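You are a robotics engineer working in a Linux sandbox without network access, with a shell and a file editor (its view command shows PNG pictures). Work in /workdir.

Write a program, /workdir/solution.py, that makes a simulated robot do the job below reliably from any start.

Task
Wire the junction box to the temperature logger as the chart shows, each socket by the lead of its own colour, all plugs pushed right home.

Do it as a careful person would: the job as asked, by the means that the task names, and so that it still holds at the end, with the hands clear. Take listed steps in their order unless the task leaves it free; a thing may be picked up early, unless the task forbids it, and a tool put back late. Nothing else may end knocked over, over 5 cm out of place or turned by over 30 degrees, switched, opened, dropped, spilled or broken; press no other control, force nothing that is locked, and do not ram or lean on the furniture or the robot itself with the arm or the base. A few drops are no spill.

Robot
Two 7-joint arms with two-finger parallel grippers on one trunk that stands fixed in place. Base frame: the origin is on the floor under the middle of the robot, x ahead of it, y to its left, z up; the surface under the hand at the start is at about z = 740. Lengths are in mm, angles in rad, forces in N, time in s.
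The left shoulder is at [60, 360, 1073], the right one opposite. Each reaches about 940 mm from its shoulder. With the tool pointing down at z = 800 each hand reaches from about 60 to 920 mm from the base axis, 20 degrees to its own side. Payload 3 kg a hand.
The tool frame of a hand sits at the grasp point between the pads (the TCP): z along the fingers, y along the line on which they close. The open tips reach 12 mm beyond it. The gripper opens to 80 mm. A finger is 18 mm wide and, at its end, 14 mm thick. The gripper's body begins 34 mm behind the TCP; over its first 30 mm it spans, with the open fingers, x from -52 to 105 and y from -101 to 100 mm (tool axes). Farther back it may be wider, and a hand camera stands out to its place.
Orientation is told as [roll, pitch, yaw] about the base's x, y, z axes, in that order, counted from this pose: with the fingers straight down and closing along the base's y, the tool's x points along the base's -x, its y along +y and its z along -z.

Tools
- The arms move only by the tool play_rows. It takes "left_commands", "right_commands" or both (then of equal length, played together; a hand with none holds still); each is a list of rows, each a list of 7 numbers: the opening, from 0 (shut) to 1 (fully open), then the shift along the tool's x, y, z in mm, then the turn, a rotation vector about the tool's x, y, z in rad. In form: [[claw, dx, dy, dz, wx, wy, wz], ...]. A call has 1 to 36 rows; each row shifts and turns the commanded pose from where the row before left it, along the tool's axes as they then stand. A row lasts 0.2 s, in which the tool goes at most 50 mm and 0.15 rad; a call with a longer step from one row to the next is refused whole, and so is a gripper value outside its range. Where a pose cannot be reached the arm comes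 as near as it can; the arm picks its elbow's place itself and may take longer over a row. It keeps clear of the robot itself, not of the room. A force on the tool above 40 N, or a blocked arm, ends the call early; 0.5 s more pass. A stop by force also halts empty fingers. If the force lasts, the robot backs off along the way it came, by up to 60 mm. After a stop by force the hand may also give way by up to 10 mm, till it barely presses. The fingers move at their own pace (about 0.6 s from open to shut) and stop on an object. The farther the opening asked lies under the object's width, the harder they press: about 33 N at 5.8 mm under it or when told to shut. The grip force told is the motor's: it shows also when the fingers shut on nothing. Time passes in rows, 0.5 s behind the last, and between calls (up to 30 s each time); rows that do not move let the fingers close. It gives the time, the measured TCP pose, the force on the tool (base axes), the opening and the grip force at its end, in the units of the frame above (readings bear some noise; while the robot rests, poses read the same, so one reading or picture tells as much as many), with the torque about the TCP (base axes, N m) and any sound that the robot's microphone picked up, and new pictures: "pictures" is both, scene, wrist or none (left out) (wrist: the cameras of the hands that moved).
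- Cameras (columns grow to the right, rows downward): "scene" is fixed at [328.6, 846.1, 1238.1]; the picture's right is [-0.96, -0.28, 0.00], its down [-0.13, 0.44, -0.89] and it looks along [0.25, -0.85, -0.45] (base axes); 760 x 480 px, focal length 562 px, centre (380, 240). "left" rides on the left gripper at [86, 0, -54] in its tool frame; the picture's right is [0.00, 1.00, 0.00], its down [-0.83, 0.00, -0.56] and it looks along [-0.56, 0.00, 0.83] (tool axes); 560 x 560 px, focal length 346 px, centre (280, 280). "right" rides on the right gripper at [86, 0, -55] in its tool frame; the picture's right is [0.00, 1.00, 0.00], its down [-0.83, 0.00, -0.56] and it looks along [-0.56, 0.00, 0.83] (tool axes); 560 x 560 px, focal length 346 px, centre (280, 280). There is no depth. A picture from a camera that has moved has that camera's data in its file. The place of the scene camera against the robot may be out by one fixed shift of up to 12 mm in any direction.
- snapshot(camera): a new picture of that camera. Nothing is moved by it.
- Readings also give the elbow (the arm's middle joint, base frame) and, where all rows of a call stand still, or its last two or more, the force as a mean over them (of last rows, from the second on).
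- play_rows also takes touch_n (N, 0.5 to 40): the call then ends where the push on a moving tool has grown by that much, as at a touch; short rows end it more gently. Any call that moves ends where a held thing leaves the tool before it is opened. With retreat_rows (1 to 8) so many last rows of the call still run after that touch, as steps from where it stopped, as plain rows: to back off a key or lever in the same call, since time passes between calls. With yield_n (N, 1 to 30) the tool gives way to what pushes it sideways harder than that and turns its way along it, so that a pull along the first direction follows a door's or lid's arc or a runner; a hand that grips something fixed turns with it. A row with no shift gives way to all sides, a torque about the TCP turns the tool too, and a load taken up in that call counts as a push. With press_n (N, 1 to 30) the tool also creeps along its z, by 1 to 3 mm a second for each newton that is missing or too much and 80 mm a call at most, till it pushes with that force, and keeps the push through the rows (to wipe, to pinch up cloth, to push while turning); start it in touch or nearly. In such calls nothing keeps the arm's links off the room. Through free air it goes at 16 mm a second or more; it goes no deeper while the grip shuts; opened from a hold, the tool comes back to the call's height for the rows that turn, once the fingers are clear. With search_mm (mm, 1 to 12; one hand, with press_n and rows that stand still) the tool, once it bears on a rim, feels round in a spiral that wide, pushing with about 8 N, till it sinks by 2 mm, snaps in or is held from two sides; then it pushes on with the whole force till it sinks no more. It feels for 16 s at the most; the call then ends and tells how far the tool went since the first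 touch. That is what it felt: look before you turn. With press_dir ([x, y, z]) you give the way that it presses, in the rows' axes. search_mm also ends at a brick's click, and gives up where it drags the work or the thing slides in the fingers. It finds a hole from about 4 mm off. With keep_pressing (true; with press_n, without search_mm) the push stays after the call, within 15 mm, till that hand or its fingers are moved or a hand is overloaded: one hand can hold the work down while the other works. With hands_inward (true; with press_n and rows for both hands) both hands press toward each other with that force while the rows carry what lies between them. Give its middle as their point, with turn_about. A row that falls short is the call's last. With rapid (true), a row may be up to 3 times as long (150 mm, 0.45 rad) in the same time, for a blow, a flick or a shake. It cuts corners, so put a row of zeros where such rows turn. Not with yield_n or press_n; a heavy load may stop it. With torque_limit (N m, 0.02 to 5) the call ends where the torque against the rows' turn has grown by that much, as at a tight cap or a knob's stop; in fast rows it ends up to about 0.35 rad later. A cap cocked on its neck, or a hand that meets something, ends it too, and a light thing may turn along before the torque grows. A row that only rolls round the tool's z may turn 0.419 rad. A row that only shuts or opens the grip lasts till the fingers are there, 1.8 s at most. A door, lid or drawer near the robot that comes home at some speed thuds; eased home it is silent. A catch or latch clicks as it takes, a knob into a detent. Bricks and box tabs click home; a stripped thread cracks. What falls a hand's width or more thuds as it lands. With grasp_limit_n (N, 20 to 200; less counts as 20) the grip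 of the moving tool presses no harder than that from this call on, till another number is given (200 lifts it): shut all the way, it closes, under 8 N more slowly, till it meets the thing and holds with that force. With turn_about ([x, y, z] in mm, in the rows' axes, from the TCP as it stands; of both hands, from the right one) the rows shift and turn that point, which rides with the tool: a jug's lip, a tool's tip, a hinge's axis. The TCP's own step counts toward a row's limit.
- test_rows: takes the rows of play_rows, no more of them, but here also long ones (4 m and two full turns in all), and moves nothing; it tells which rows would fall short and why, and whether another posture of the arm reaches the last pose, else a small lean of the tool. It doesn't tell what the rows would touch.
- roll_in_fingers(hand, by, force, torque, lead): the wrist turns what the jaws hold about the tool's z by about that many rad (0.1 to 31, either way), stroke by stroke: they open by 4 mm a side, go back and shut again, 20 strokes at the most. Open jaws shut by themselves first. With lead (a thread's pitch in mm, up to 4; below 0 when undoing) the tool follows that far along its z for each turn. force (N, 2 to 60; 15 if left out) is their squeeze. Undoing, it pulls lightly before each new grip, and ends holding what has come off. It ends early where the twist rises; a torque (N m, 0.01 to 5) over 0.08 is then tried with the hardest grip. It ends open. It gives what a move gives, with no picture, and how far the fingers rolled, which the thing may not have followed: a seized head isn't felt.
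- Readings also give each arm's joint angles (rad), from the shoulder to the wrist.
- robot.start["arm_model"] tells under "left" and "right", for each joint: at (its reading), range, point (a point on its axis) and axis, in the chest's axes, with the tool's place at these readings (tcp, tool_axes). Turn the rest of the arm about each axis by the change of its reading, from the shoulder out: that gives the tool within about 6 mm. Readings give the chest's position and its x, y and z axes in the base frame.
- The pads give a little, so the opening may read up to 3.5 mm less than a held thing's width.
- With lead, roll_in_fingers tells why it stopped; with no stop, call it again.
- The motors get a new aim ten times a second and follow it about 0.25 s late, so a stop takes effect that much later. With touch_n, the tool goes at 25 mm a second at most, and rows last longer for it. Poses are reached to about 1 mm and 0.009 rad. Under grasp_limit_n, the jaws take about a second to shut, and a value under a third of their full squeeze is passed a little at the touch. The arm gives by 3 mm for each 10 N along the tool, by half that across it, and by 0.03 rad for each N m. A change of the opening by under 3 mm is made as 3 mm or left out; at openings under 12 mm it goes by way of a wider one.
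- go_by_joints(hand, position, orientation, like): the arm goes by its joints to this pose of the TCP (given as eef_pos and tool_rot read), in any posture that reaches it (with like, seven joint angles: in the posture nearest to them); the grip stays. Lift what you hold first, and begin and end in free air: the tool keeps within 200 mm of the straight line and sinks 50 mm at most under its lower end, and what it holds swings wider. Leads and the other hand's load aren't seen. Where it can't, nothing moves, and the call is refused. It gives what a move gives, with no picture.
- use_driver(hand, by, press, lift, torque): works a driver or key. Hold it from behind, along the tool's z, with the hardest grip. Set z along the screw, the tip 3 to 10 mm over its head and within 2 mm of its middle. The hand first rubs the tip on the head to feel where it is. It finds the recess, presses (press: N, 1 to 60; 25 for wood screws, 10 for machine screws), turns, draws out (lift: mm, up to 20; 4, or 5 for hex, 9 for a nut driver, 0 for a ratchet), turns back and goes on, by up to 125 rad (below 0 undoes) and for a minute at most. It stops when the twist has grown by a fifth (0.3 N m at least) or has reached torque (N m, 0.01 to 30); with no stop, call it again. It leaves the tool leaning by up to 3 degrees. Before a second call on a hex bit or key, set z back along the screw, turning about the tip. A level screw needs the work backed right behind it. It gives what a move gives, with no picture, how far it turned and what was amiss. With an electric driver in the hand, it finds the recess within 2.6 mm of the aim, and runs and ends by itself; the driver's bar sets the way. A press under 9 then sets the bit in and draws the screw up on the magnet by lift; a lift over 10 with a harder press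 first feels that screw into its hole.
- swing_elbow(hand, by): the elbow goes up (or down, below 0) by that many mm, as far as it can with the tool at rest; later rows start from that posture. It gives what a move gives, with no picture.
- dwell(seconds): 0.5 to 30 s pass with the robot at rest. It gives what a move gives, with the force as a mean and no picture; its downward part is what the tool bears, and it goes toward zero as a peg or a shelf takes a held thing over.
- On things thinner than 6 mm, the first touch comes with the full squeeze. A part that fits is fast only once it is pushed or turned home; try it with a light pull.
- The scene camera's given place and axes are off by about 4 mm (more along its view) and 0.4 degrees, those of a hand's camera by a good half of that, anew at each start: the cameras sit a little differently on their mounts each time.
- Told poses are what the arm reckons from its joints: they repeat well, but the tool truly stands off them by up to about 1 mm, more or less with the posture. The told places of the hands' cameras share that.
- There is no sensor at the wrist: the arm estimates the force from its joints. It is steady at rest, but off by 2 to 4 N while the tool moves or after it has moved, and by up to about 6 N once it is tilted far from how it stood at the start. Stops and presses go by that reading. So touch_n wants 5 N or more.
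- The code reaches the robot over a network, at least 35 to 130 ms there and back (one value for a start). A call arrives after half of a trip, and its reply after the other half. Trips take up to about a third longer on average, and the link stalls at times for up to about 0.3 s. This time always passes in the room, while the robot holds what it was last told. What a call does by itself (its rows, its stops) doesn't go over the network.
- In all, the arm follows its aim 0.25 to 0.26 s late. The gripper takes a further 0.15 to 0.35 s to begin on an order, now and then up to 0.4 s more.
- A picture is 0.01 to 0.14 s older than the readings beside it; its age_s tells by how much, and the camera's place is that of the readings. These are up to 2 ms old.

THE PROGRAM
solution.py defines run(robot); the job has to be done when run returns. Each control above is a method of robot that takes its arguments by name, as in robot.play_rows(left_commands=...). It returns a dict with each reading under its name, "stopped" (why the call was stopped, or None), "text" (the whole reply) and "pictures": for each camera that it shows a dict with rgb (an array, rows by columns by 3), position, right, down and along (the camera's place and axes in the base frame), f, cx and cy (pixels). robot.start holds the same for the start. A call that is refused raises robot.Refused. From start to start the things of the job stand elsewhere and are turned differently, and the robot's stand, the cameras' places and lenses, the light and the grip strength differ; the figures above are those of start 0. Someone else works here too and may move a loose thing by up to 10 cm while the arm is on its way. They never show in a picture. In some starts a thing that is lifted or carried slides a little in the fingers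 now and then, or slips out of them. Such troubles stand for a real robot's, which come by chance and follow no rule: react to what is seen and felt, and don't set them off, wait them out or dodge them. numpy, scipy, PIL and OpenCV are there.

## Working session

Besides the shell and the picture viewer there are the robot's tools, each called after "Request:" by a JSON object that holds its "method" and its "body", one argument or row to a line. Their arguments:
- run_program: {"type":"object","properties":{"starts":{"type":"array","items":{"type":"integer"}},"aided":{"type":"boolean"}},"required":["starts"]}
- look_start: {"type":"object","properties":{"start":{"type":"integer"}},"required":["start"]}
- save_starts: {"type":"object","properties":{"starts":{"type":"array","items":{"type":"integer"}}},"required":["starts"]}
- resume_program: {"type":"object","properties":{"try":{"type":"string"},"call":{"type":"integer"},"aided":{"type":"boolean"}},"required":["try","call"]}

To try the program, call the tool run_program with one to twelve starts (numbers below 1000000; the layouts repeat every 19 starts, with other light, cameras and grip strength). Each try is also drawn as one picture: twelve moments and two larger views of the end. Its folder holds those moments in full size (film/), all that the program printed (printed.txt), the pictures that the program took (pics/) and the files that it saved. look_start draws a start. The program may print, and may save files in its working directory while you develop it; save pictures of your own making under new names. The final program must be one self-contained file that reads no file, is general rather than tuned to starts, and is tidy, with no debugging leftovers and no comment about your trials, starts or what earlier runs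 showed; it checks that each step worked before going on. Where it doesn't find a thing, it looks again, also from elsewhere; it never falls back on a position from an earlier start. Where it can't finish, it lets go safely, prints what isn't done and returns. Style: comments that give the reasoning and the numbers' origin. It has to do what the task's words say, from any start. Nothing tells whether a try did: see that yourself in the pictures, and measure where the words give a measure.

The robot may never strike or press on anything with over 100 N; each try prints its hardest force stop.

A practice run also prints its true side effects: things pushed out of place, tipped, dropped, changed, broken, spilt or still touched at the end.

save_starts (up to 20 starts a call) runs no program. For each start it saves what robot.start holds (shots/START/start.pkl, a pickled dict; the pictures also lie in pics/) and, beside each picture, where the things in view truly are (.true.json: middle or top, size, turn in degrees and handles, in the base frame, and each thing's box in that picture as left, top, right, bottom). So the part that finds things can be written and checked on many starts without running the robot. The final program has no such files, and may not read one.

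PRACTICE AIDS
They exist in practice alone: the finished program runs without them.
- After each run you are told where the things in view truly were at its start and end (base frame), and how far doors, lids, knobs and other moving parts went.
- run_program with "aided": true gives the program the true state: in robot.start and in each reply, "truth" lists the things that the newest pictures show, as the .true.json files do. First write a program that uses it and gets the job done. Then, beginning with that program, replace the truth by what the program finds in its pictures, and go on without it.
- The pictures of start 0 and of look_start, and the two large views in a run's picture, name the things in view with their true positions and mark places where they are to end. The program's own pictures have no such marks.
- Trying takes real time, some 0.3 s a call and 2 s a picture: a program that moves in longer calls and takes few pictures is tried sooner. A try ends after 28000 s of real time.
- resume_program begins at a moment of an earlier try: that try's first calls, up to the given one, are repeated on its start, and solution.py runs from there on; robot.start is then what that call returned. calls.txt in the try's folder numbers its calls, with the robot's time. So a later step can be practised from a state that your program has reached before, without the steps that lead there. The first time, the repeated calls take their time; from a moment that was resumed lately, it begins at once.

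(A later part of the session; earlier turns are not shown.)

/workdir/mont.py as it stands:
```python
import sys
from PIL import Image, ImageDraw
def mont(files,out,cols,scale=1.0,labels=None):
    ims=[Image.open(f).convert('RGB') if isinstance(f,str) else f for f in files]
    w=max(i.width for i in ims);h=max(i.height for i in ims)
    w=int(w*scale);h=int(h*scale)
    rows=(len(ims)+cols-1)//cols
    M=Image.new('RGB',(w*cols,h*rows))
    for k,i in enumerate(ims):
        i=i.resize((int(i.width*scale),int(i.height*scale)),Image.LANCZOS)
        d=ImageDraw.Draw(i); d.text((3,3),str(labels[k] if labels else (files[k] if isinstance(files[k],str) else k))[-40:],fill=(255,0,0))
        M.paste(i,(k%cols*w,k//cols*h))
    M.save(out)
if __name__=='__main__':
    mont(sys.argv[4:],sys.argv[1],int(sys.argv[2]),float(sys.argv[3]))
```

View /workdir/v/s0.png

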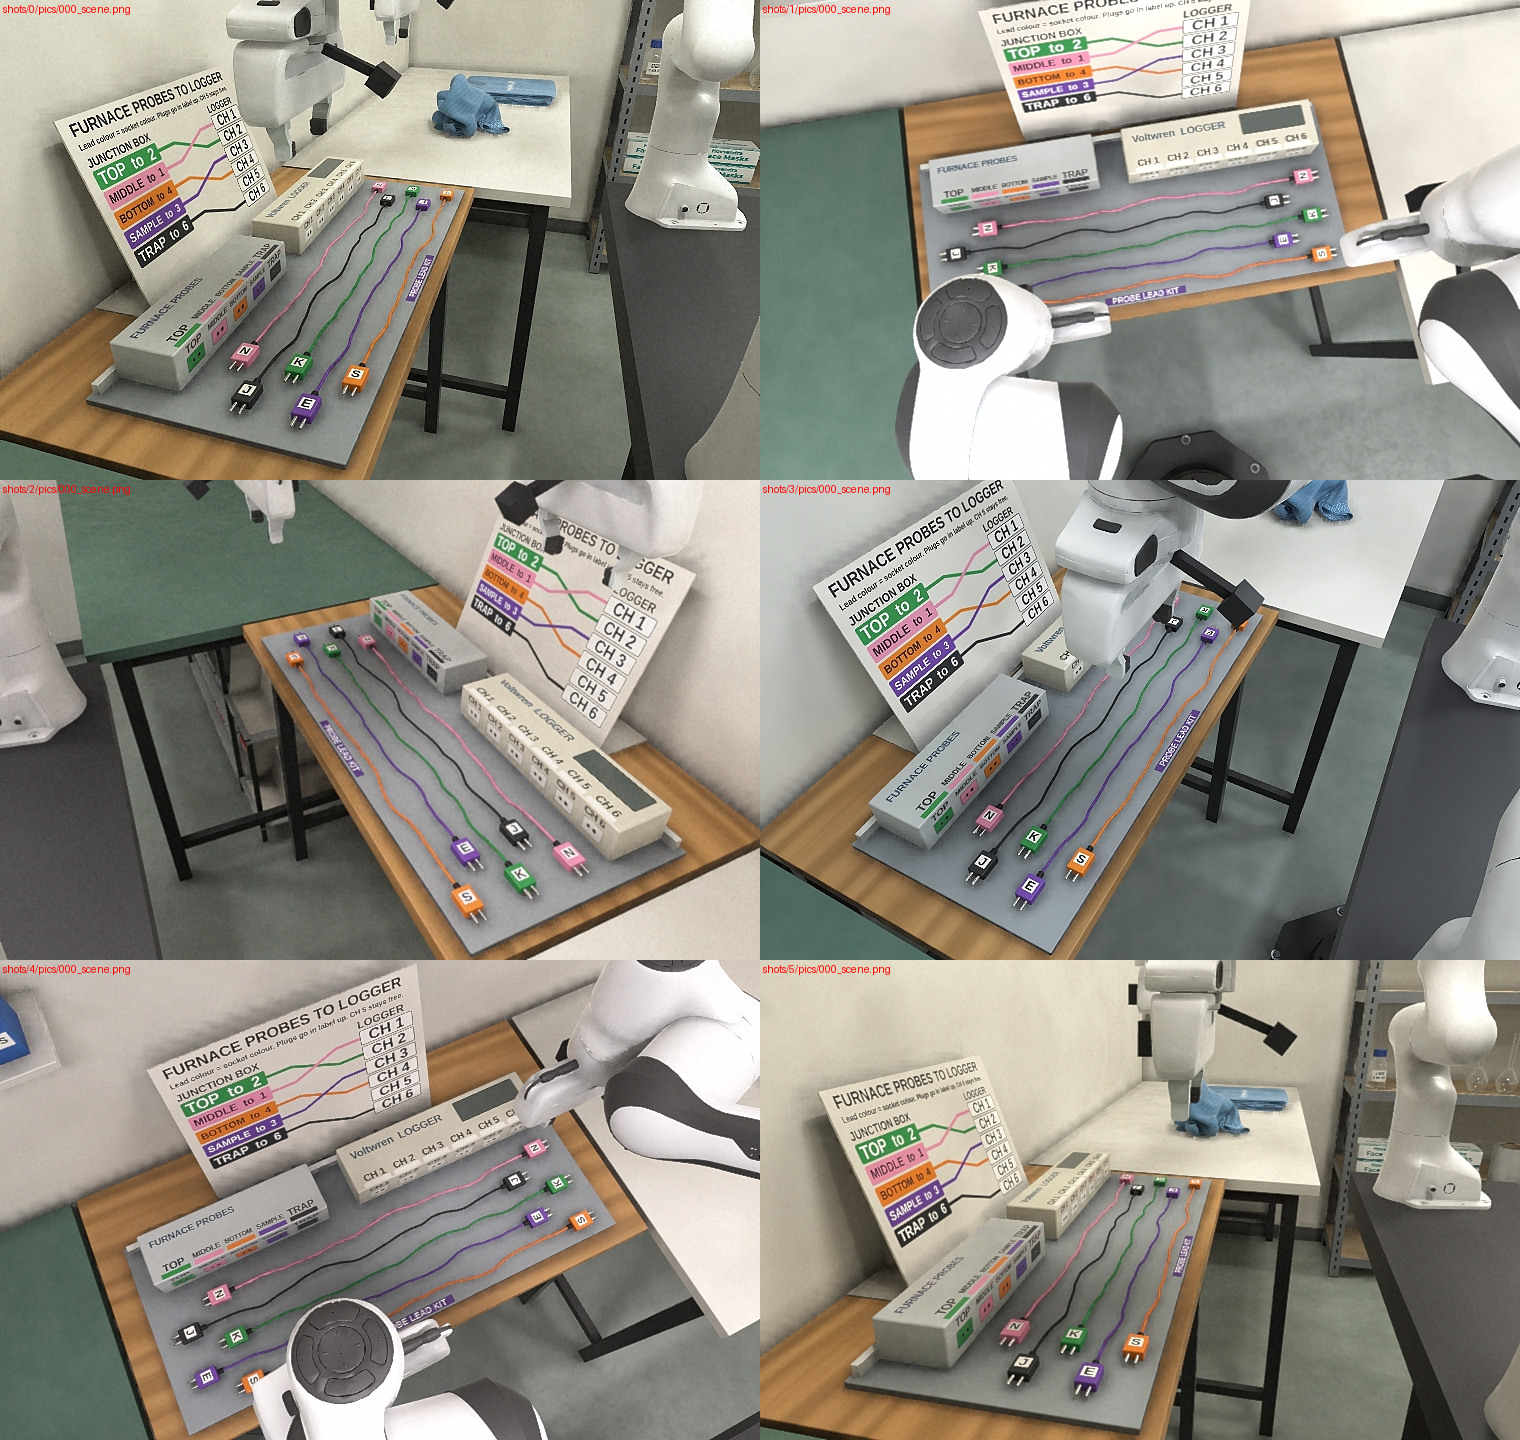

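View /workdir/v/s1.png

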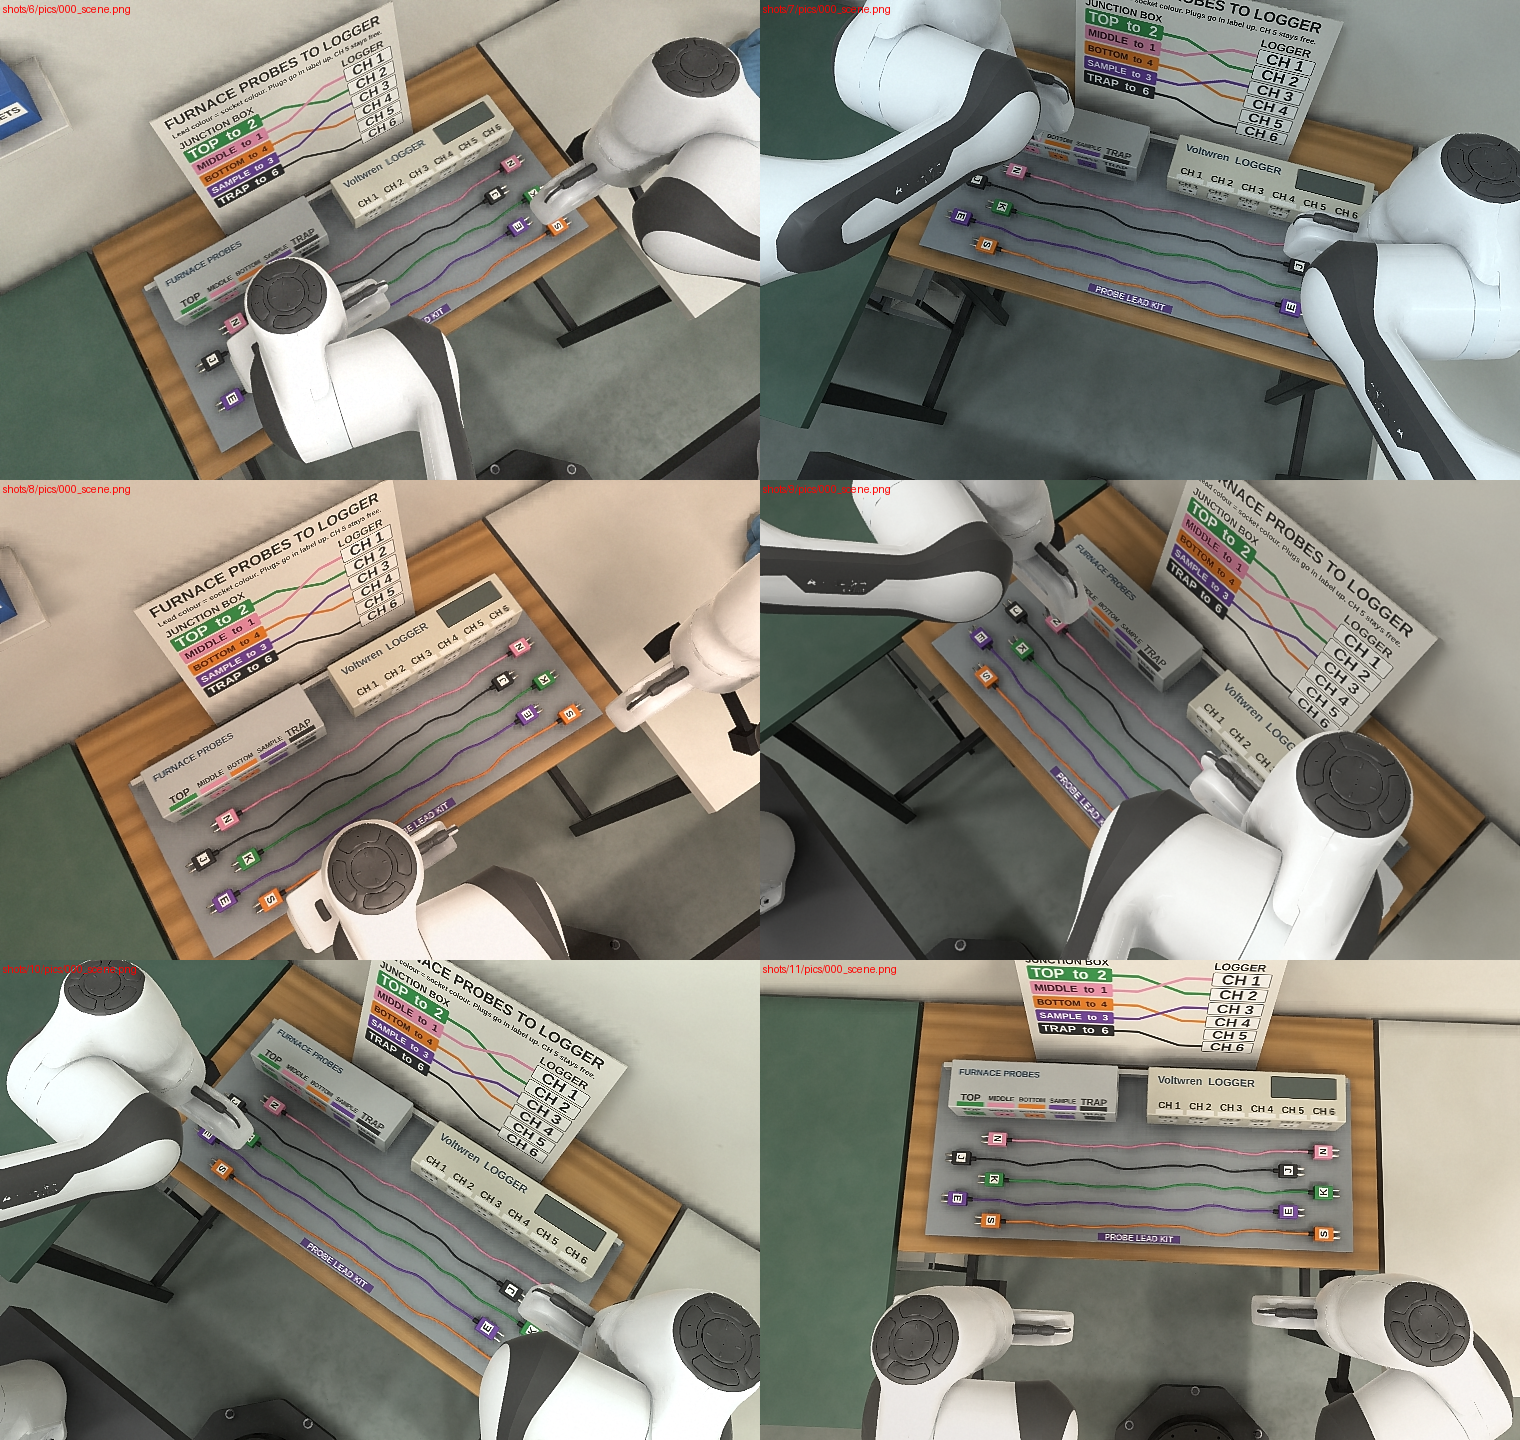

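View /workdir/v/s2.png

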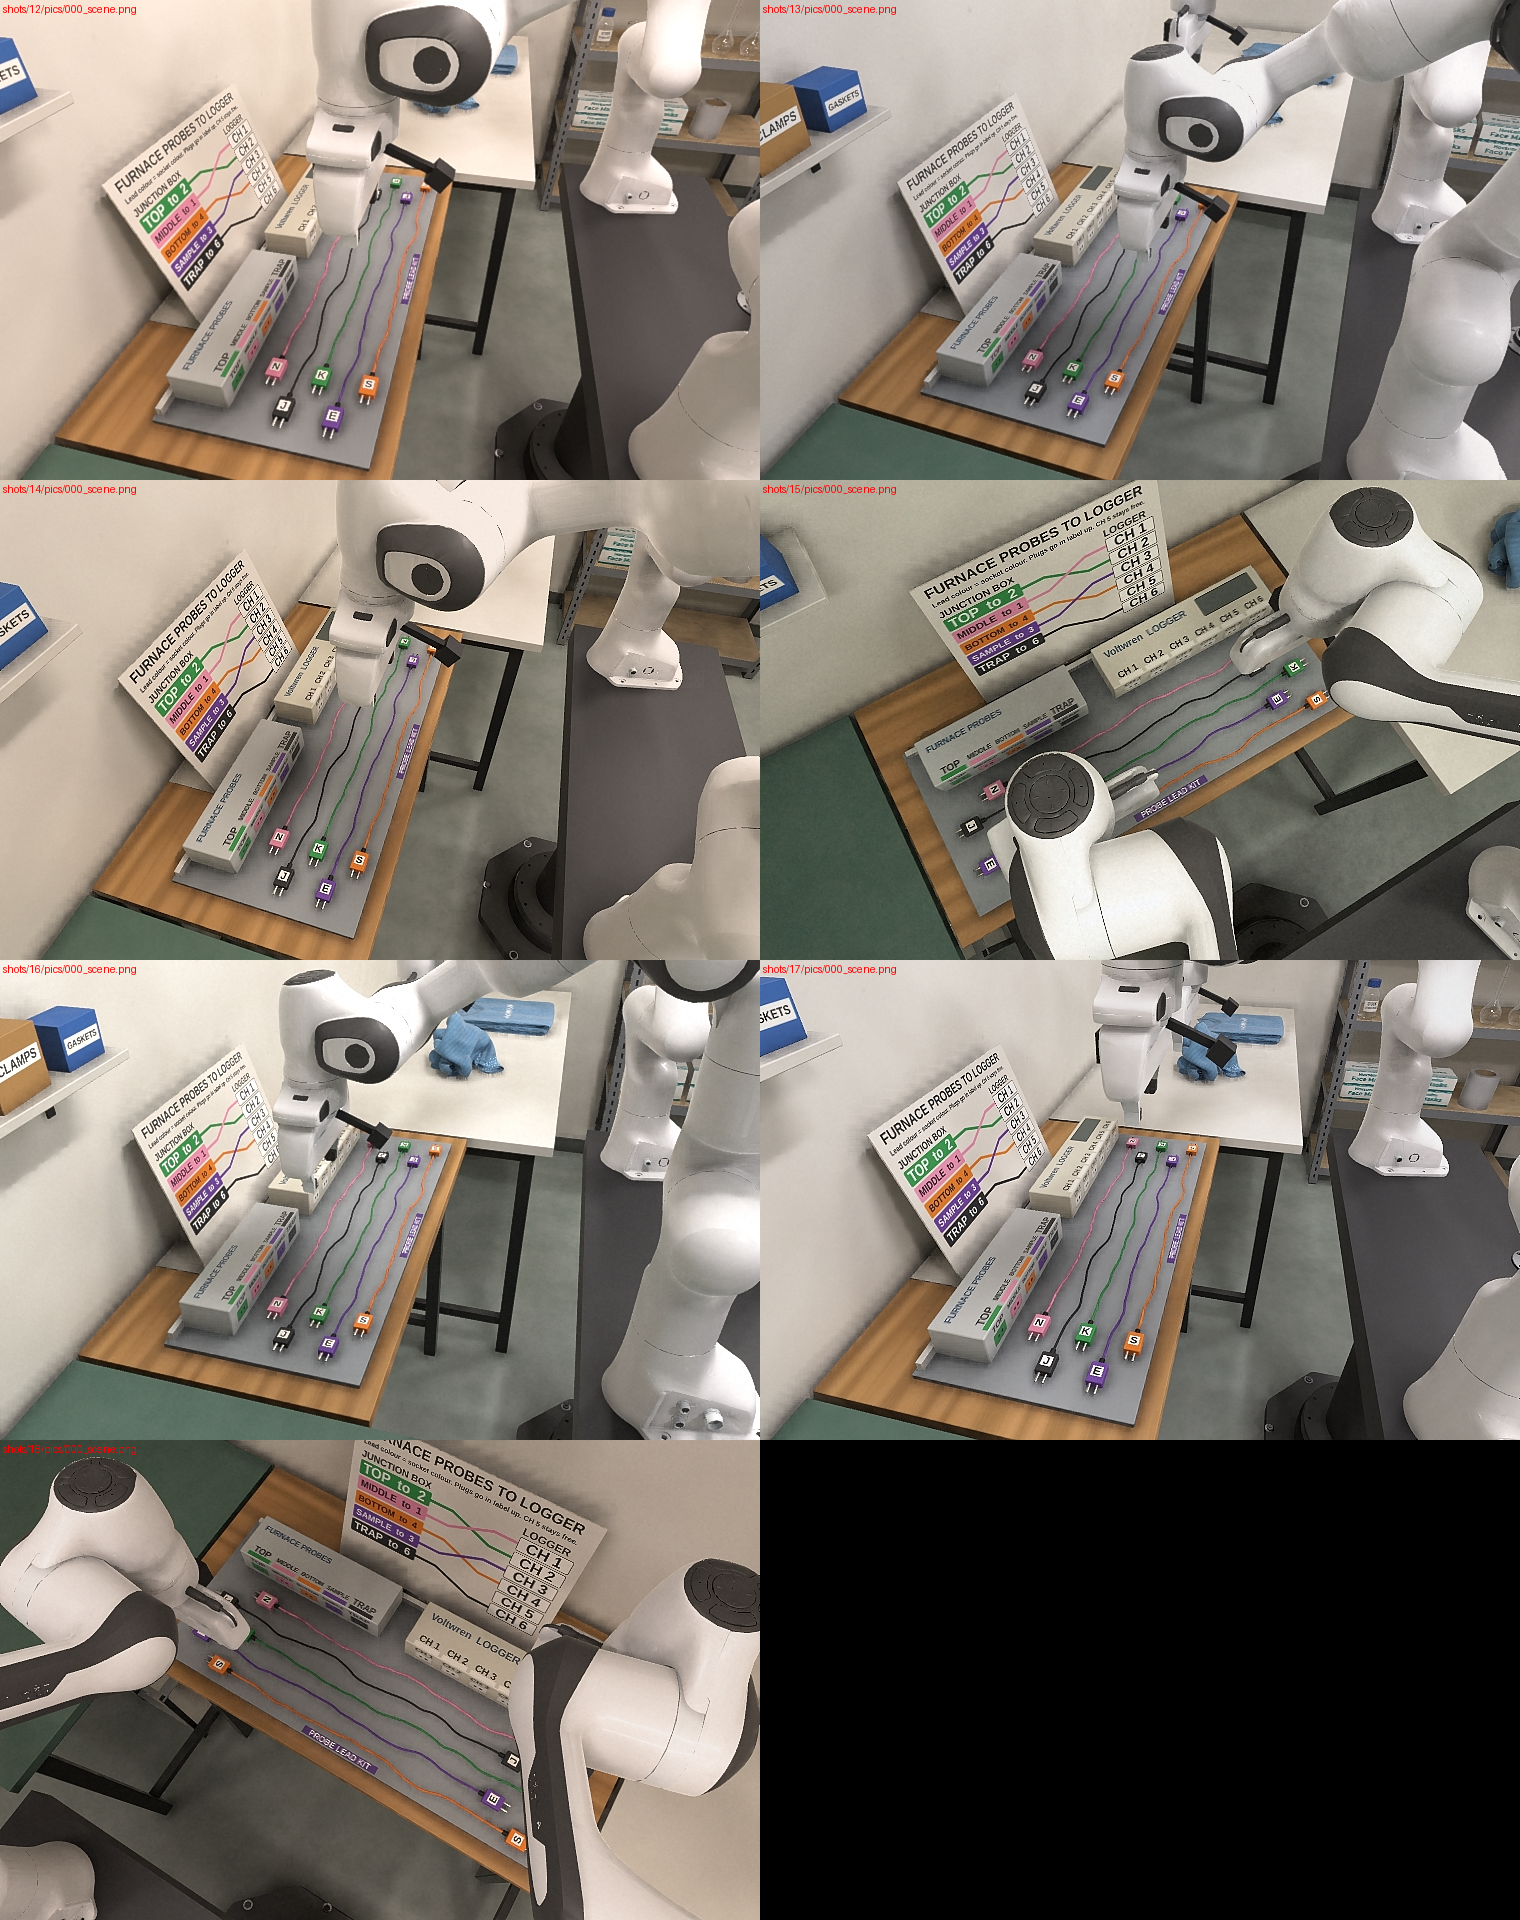

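```bash
cd /workdir; cat > lib0.py <<'E'
import numpy as np, pickle, json
from scipy.spatial.transform import Rotation as Rot
R0=np.diag([-1.,1.,-1.])
def rpy2R(rpy): return Rot.from_euler('xyz',rpy).as_matrix()@R0
def ori(yaw=0,lean=0,roll=0):
    # degrees; lean>0: fingers point forward
    return Rot.from_euler('z',yaw,degrees=True).as_matrix()@Rot.from_euler('x',roll,degrees=True).as_matrix()@Rot.from_euler('y',-lean,degrees=True).as_matrix()@R0
class H:
    def __init__(s,robot,side):
        s.r=robot;s.side=side;s.last=robot.start;s.grip=min(1.0,robot.start[side+'_grip_width']/80);s.n=0
    @property
    def p(s): return np.array(s.last[s.side+'_eef_pos'],float)
    @property
    def R(s): return rpy2R(s.last[s.side+'_tool_rot'])
    @property
    def F(s): return np.array(s.last[s.side+'_ft_force'],float)
    def rows(s,p,R,step=40,turn=0.12):
        p0,Rc=s.p,s.R
        rv=Rot.from_matrix(Rc.T@R).as_rotvec()
        n=int(max(1,np.ceil(np.linalg.norm(p-p0)/step),np.ceil(np.linalg.norm(rv)/turn)))
        out=[]
        for i in range(n):
            out.append([s.grip,*(Rc.T@(p-p0)/n),*(rv/n)])
            Rc=Rc@Rot.from_rotvec(rv/n).as_matrix()
        return [[float(v) for v in r] for r in out]
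    def play(s,rows,**k):
        s.last=s.r.play_rows(**{s.side+'_commands':rows},**k)
        return s.last
    def go(s,p,R=None,step=40,turn=0.12,tag='',**k):
        p=np.array(p,float);R=s.R if R is None else R
        rows=s.rows(p,R,step,turn)
        while rows:
            r=s.play(rows[:36],**k);rows=rows[36:]
            if r['stopped']:break
        print(tag,s.side,'goal',p.round(1),'at',s.p,'rot err',Rot.from_matrix(s.R@R.T).as_rotvec().round(4),'F',s.F,'w',r[s.side+'_grip_width'],'stop',r['stopped'],'t',r['time_s'])
        return r
    def open(s,mm,**k):
        s.grip=mm/80
        r=s.play([[s.grip,0,0,0,0,0,0]],**k);print('grip',mm,r[s.side+'_grip_width'],r[s.side+'_gripper_force'],s.F,s.p);return r
    def snap(s,name,cam=None):
        cam=cam or s.side
        r=s.r.snapshot(camera=cam)
        d=dict(r['pictures'][cam]);d['p']=s.p;d['R']=s.R;d['truth']=r.get('truth');d['w']=s.last[s.side+'_grip_width']
        pickle.dump(d,open(name+'.pkl','wb'))
        return d
E
cat > e1.py <<'E'
def run(robot):
    print(json.dumps(robot.start.get('truth'))[:300])
    L=H(robot,'left');Rr=H(robot,'right')
    r=L.go([600,275,900],ori());print(r['text']);print(r.keys())
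    L.go([600,275,900],ori());L.go([600,275,900],ori())
    L.snap('a0')
    L.go([640,330,800],ori(0,12));L.snap('a1')
    L.go([660,330,785],ori(0,12));L.snap('a2');L.snap('s2','scene')
    L.go([660,220,785],ori(0,12));L.snap('a3')
    L.go([512,346,820],ori(90,0));L.snap('a4');L.snap('s4','scene')
    L.open(34)
    L.go([512,346,785],ori(90,0));L.snap('a5')
    L.go([512,346,900],ori(90,0))
    Rr.go([600,-107,900],ori());Rr.snap('b0')
    Rr.go([660,-80,785],ori(0,12));Rr.snap('b1')
    Rr.go([600,-80,1000],ori(0,12))
    Rr.go([640,50,1000],ori(0,25));Rr.snap('b2')
E
cat lib0.py e1.py > solution.py
```

```text
(no output)
```

Request:
{"method": "run_program", "body": {
  "starts": [17],
  "aided": true
}}

```text
start 17: the program ran to its end; ended at 20 s after 25 calls; force stops 0; side effects: none; picture: runs/002_start17/film.png
truly, at the start (base frame, mm): green probe lead middle [588.0, 43.0, 753.0]; green probe plug middle [588.0, 346.0, 756.0], turned 0.0 degrees; green probe plug middle [588.0, -260.0, 756.0], turned -180.0 degrees; pink probe lead middle [663.0, 43.0, 753.0]; pink probe plug middle [664.0, 346.0, 756.0], turned 0.0 degrees; pink probe plug middle [664.0, -260.0, 756.0], turned -180.0 degrees; orange probe lead middle [511.0, 43.0, 753.0]; orange probe plug middle [512.0, 346.0, 756.0], turned 0.0 degrees; orange probe plug middle [512.0, -260.0, 756.0], turned -180.0 degrees; purple probe lead middle [550.0, 107.0, 753.0]; purple probe plug middle [550.0, 410.0, 756.0], turned 0.0 degrees; purple probe plug middle [550.0, -196.0, 756.0], turned -180.0 degrees; black probe lead middle [626.0, 107.0, 753.0]; black probe plug middle [626.0, 410.0, 756.0], turned 0.0 degrees; black probe plug middle [626.0, -196.0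, 756.0], turned -180.0 degrees; temperature logger middle [752.0, -107.0, 779.0], turned -90.0 degrees
truly, at the end (base frame, mm): green probe lead middle [588.0, 43.0, 753.0]; green probe plug middle [588.0, 346.0, 756.0], turned 0.0 degrees; pink probe lead middle [663.0, 43.0, 753.0]; pink probe plug middle [664.0, 346.0, 756.0], turned 0.0 degrees; orange probe lead middle [511.0, 43.0, 753.0]; orange probe plug middle [512.0, 346.0, 756.0], turned 0.0 degrees; purple probe lead middle [550.0, 107.0, 753.0]; purple probe plug middle [550.0, 410.0, 756.0], turned 0.0 degrees; black probe lead middle [626.0, 107.0, 753.0]; black probe plug middle [626.0, 410.0, 756.0], turned 0.0 degrees; probe lead kit board middle [647.0, 75.0, 753.0], turned -90.0 degrees; junction box middle [752.0, 275.0, 779.0], turned -90.0 degrees; wiring chart middle [879.0, 75.0, 885.0], turned -90.0 degrees; temperature logger middle [752.0, -107.0, 779.0], turned -90.0 degrees
.0, 1358.9]
right_eef_pos: [543.3, -212.4, 1045.5]
right_tool_rot: [0.0, 0.0, 0.0]
right_ft_force: [0.0, -0.1, -0.5]
right_moment: [0.21, -0.09, -0.02]
right_grip_width: 80.1
right_gripper_force: 0.1
right_joint angles: [0.201, -0.096, 0.094, 2.251, 0.012, 0.988, 0.286]
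right_elbow: [109.0, -342.0, 1395.1]
left joints allow a turn about the tool's z of: [4.363, -1.92]
chest position: [-0.2, -0.2, 1073.1]
chest axes: [[1.0, 0.0, 0.0002], [0.0, 1.0, 0.0001], [-0.0002, -0.0001, 1.0]]
dict_keys(['stopped', 'text', 'time_s', 'left_eef_pos', 'left_tool_rot', 'left_ft_force', 'left_moment', 'left_grip_width', 'left_gripper_force', 'left_joint angles', 'left_elbow', 'right_eef_pos', 'right_tool_rot', 'right_ft_force', 'right_moment', 'right_grip_width', 'right_gripper_force', 'right_joint angles', 'right_elbow', "left joints allow a turn about the tool's z of", 'chest position', 'chest axes', 'truth', 'pictures'])
 left goal [600. 275. 900.] at [600.  274.6 899.8] rot err [0.    0.    0.002] F [ 0.6 -0.1 -0.1] w 80.1 stop None t 2.6
 left goal [600. 275. 900.] at [601.  275.8 899.7] rot err [ 0.     0.    -0.007] F [ 0.5 -0.3 -0.7] w 80.1 stop None t 3.3
 left goal [640. 330. 800.] at [639.4 330.5 801.3] rot err [-0.0049  0.0014 -0.001 ] F [ 0.9  1.1 -0.6] w 80.1 stop None t 4.7
 left goal [660. 330. 785.] at [660.5 329.9 784.3] rot err [ 0.0049 -0.0036  0.    ] F [0.  0.4 0.7] w 80.1 stop None t 5.5
 left goal [660. 220. 785.] at [660.1 220.  785.6] rot err [0.0049 0.0014 0.003 ] F [0.5 0.4 0.4] w 80.1 stop None t 6.9
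 left goal [512. 346. 820.] at [512.2 345.2 818.5] rot err [-0.009  -0.005   0.0012] F [ 0.5 -0.4 -0.6] w 80.1 stop None t 10.3
grip 34 33.9 0.0 [ 0.4 -0.4 -0.3] [512.  345.4 818.4]
 left goal [512. 346. 785.] at [511.8 346.4 785.5] rot err [-0.     -0.002  -0.0018] F [0.8 0.  0.1] w 33.9 stop None t 12.7
 left goal [512. 346. 900.] at [512.2 345.6 900.1] rot err [ 0.007   0.005  -0.0018] F [-0.1  0.6 -0.9] w 33.9 stop None t 14.0
 right goal [ 600. -107.  900.] at [ 599.6 -107.   900.4] rot err [-0.002  0.003  0.   ] F [-0.4 -2.1  0.2] w 80.1 stop None t 15.5
 right goal [660. -80. 785.] at [660.6 -80.5 785. ] rot err [ 0.0049  0.0014 -0.005 ] F [-1.3 -3.2 -0.3] w 80.1 stop None t 16.9
 right goal [ 600.  -80. 1000.] at [599.  -79.4 998.3] rot err [ 0.     -0.0076  0.005 ] F [-0.5 -1.9 -2.3] w 80.1 stop None t 18.8
 right goal [ 640.   50. 1000.] at [ 639.8   50.2 1000.6] rot err [-0.0036  0.0033 -0.0017] F [-1.  -2.9 -1.6] w 80.1 stop None t 20.3
```

```bash
cd /workdir; ls -R runs/002_start17 | head -70; cat runs/002_start17/calls.txt | head -30; head -c 1500 runs/002_start17/printed.txt; ls
```

```text
runs/002_start17:
a0.pkl
a1.pkl
a2.pkl
a3.pkl
a4.pkl
a5.pkl
b0.pkl
b1.pkl
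b2.pkl
calls.txt
film
film.png
pics
printed.txt
s2.pkl
s4.pkl
solution.py

runs/002_start17/film:
00_0s.png
01_0s.png
02_6s.png
03_6s.png
04_6s.png
05_6s.png
06_10s.png
07_10s.png
08_16s.png
09_16s.png
10_20s.png
11_20s.png

runs/002_start17/pics:
000_left.json
000_left.png
000_right.json
000_right.png
000_scene.json
000_scene.png
004_left.json
004_left.png
006_left.json
006_left.png
009_left.json
009_left.png
010_scene.json
010_scene.png
012_left.json
012_left.png
014_left.json
014_left.png
015_scene.json
015_scene.png
018_left.json
018_left.png
022_right.json
022_right.png
024_right.json
024_right.png
027_right.json
027_right.png
1 1.8 s play_rows
2 2.6 s play_rows
3 3.3 s play_rows
4 3.4 s snapshot
5 4.7 s play_rows
6 4.8 s snapshot
7 5.5 s play_rows
8 5.6 s snapshot
9 5.7 s snapshot
10 6.9 s play_rows
11 6.9 s snapshot
12 10.3 s play_rows
13 10.4 s snapshot
14 10.4 s snapshot
15 11.8 s play_rows
16 12.7 s play_rows
17 12.8 s snapshot
18 14.0 s play_rows
19 15.5 s play_rows
20 15.6 s snapshot
21 16.9 s play_rows
22 17.0 s snapshot
23 18.8 s play_rows
24 20.3 s play_rows
25 20.3 s snapshot
[{"name": "green probe lead", "centre": [588.0, 43.0, 753.0], "corners": [[588.0, 318.0, 756.0], [588.0, -232.0, 756.0], [588.0, -232.0, 756.0], [588.0, 318.0, 756.0]], "top_z": 756.0}, {"name": "green probe plug", "centre": [588.0, 346.0, 756.0], "size": [25.0, 13.0, 58.0], "yaw": 0.0, "tilt": 90, 
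 left goal [600. 275. 900.] at [599.9 274.5 899.8] rot err [-0.     0.001  0.002] F [ 0.6 -0.6  0.1] w 80.1 stop None t 1.8
time_s: 1.8
left_eef_pos: [599.9, 274.5, 899.8]
left_tool_rot: [0.0, 0.001, 0.002]
left_ft_force: [0.6, -0.6, 0.1]
left_moment: [0.0, -0.01, -0.02]
left_grip_width: 80.1
left_gripper_force: 0.0
left_joint angles: [0.099, 0.25, 0.058, 2.229, -0.023, 0.665, 0.173]
left_elbow: [216.9, 340.0, 1358.9]
right_eef_pos: [543.3, -212.4, 1045.5]
right_tool_rot: [0.0, 0.0, 0.0]
right_ft_force: [0.0, -0.1, -0.5]
right_moment: [0.21, -0.09, -0.02]
right_grip_width: 80.1
right_gripper_force: 0.1
right_joint angles: [0.201, -0.096, 0.094, 2.251, 0.012, 0.988, 0.286]
right_elbow: [109.0, -342.0, 1395.1]
left joints allow a turn about the tool's z of: [4.363, -1.92]
chest position: [-0.2, -0.2, 1073.1]
chest axes: [[1.0, 0.0, 0.0002], [0.0, 1.0, 0.0001], [-0.0002, -0.0001, 1.0]]
dict_keys(['stopped', 'text', 'time_s', 'left_eef_pos', 'left_tool_rot', 'left_ft_force', 'left_moment', 'left_grip_width', 'left_gripper_force', 'left_joint angles', 'left_elbow', 'right_eef_pos', 'right_tool_rot', 'right_ft_force', 'right_moment', 'right_grip_width', 'right_gripper_force', 'right_joie1.py
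lib0.py
mont.py
pics
runs
shots
solution.py
start0
v
```

View /workdir/runs/002_start17/film.png

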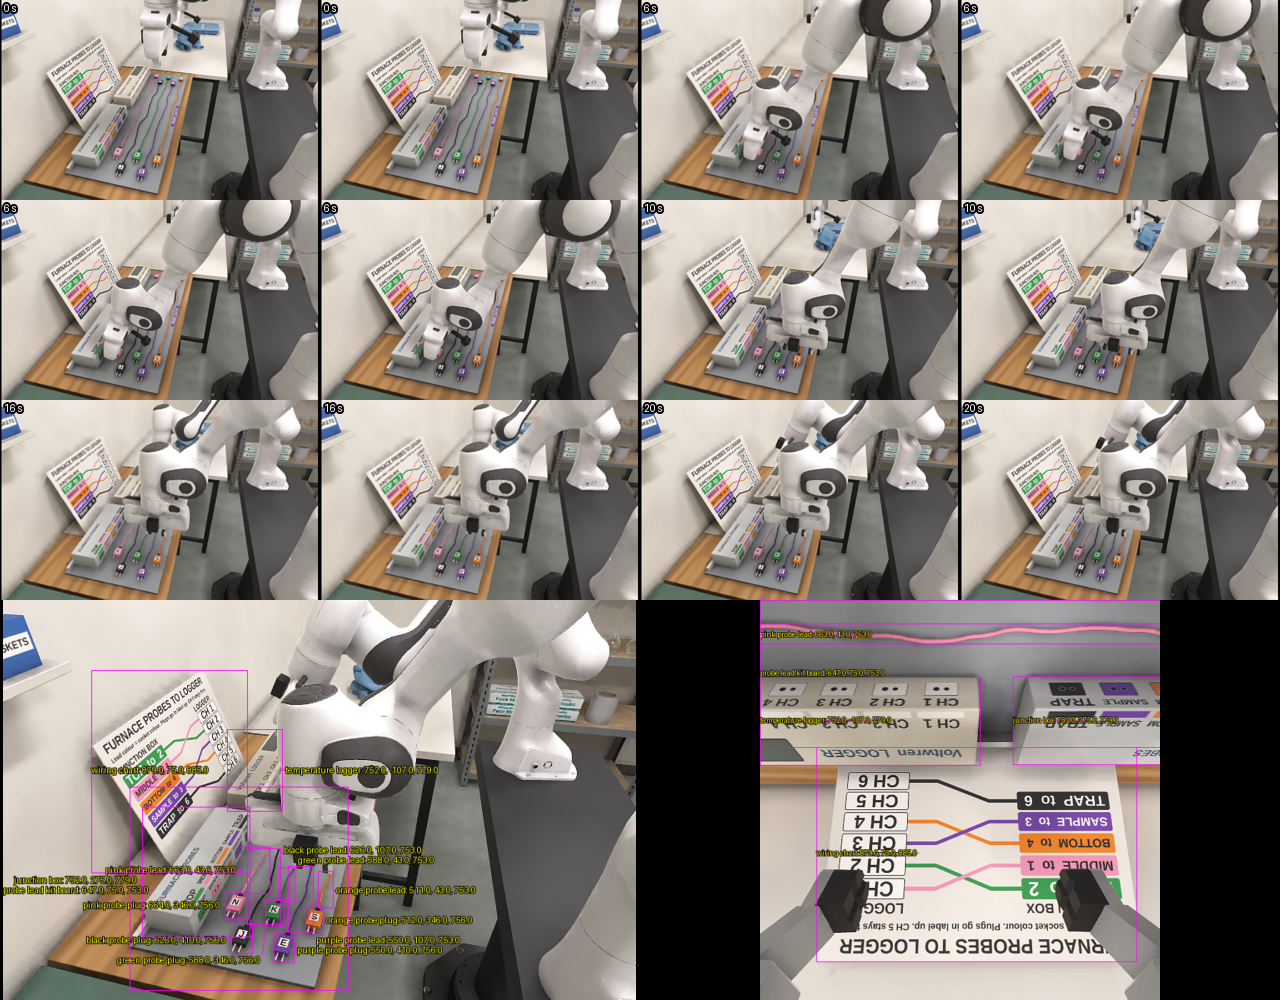

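```bash
cd /workdir; P=runs/002_start17/pics; python3 mont.py v/a.png 3 1 $P/{004,006,009,012,014,018}_left.png $P/{022,024,027}_right.png; python3 - <<'E'
from PIL import Image
a=Image.open('runs/002_start17/pics/010_scene.png').crop((200,200,450,450)).resize((750,750),Image.LANCZOS)
b=Image.open('runs/002_start17/pics/015_scene.png').crop((250,200,500,450)).resize((750,750),Image.LANCZOS)
import mont
mont.mont([a,b],'v/b.png',2)
import pickle
d=pickle.load(open('runs/002_start17/b2.pkl','rb'))
for t in d['truth']: print(t)
E
```

```text
{'name': 'green probe lead', 'centre': [588.0, 43.0, 753.0], 'corners': [[588.0, 318.0, 756.0], [588.0, -232.0, 756.0], [588.0, -232.0, 756.0], [588.0, 318.0, 756.0]], 'top_z': 756.0}
{'name': 'green probe plug', 'centre': [588.0, 346.0, 756.0], 'size': [25.0, 13.0, 58.0], 'yaw': 0.0, 'tilt': 90, 'foot_top_z': [750.0, 763.0]}
{'name': 'pink probe lead', 'centre': [663.0, 43.0, 753.0], 'corners': [[664.0, 318.0, 756.0], [664.0, -232.0, 756.0], [664.0, -232.0, 756.0], [664.0, 318.0, 756.0]], 'top_z': 756.0}
{'name': 'pink probe plug', 'centre': [664.0, 346.0, 756.0], 'size': [25.0, 13.0, 58.0], 'yaw': 0.0, 'tilt': 90, 'foot_top_z': [750.0, 763.0]}
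{'name': 'orange probe lead', 'centre': [511.0, 43.0, 753.0], 'corners': [[512.0, 318.0, 756.0], [512.0, -232.0, 756.0], [512.0, -232.0, 756.0], [512.0, 318.0, 756.0]], 'top_z': 756.0}
{'name': 'orange probe plug', 'centre': [512.0, 346.0, 756.0], 'size': [25.0, 13.0, 58.0], 'yaw': 0.0, 'tilt': 90, 'foot_top_z': [750.0, 763.0]}
{'name': 'purple probe lead', 'centre': [550.0, 107.0, 753.0], 'corners': [[550.0, 382.0, 756.0], [550.0, -168.0, 756.0], [550.0, -168.0, 756.0], [550.0, 382.0, 756.0]], 'top_z': 756.0}
{'name': 'purple probe plug', 'centre': [550.0, 410.0, 756.0], 'size': [25.0, 13.0, 58.0], 'yaw': 0.0, 'tilt': 90, 'foot_top_z': [750.0, 763.0]}
{'name': 'black probe lead', 'centre': [626.0, 107.0, 753.0], 'corners': [[626.0, 382.0, 756.0], [626.0, -168.0, 756.0], [626.0, -168.0, 756.0], [626.0, 382.0, 756.0]], 'top_z': 756.0}
{'name': 'black probe plug', 'centre': [626.0, 410.0, 756.0], 'size': [25.0, 13.0, 58.0], 'yaw': 0.0, 'tilt': 90, 'foot_top_z': [750.0, 763.0]}
{'name': 'probe lead kit board', 'centre': [647.0, 75.0, 753.0], 'size': [780.0, 330.0, 26.0], 'yaw': -90.0, 'tilt': 0, 'foot_top_z': [740.0, 766.0]}
{'name': 'junction box', 'centre': [752.0, 275.0, 779.0], 'size': [300.0, 90.0, 58.0], 'yaw': -90.0, 'tilt': 0, 'foot_top_z': [750.0, 808.0]}
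{'name': 'wiring chart', 'centre': [879.0, 75.0, 885.0], 'size': [420.0, 115.0, 290.0], 'yaw': -90.0, 'tilt': 0, 'foot_top_z': [740.0, 1030.0]}
{'name': 'temperature logger', 'centre': [752.0, -107.0, 779.0], 'size': [355.0, 90.0, 58.0], 'yaw': -90.0, 'tilt': 0, 'foot_top_z': [750.0, 808.0]}
```

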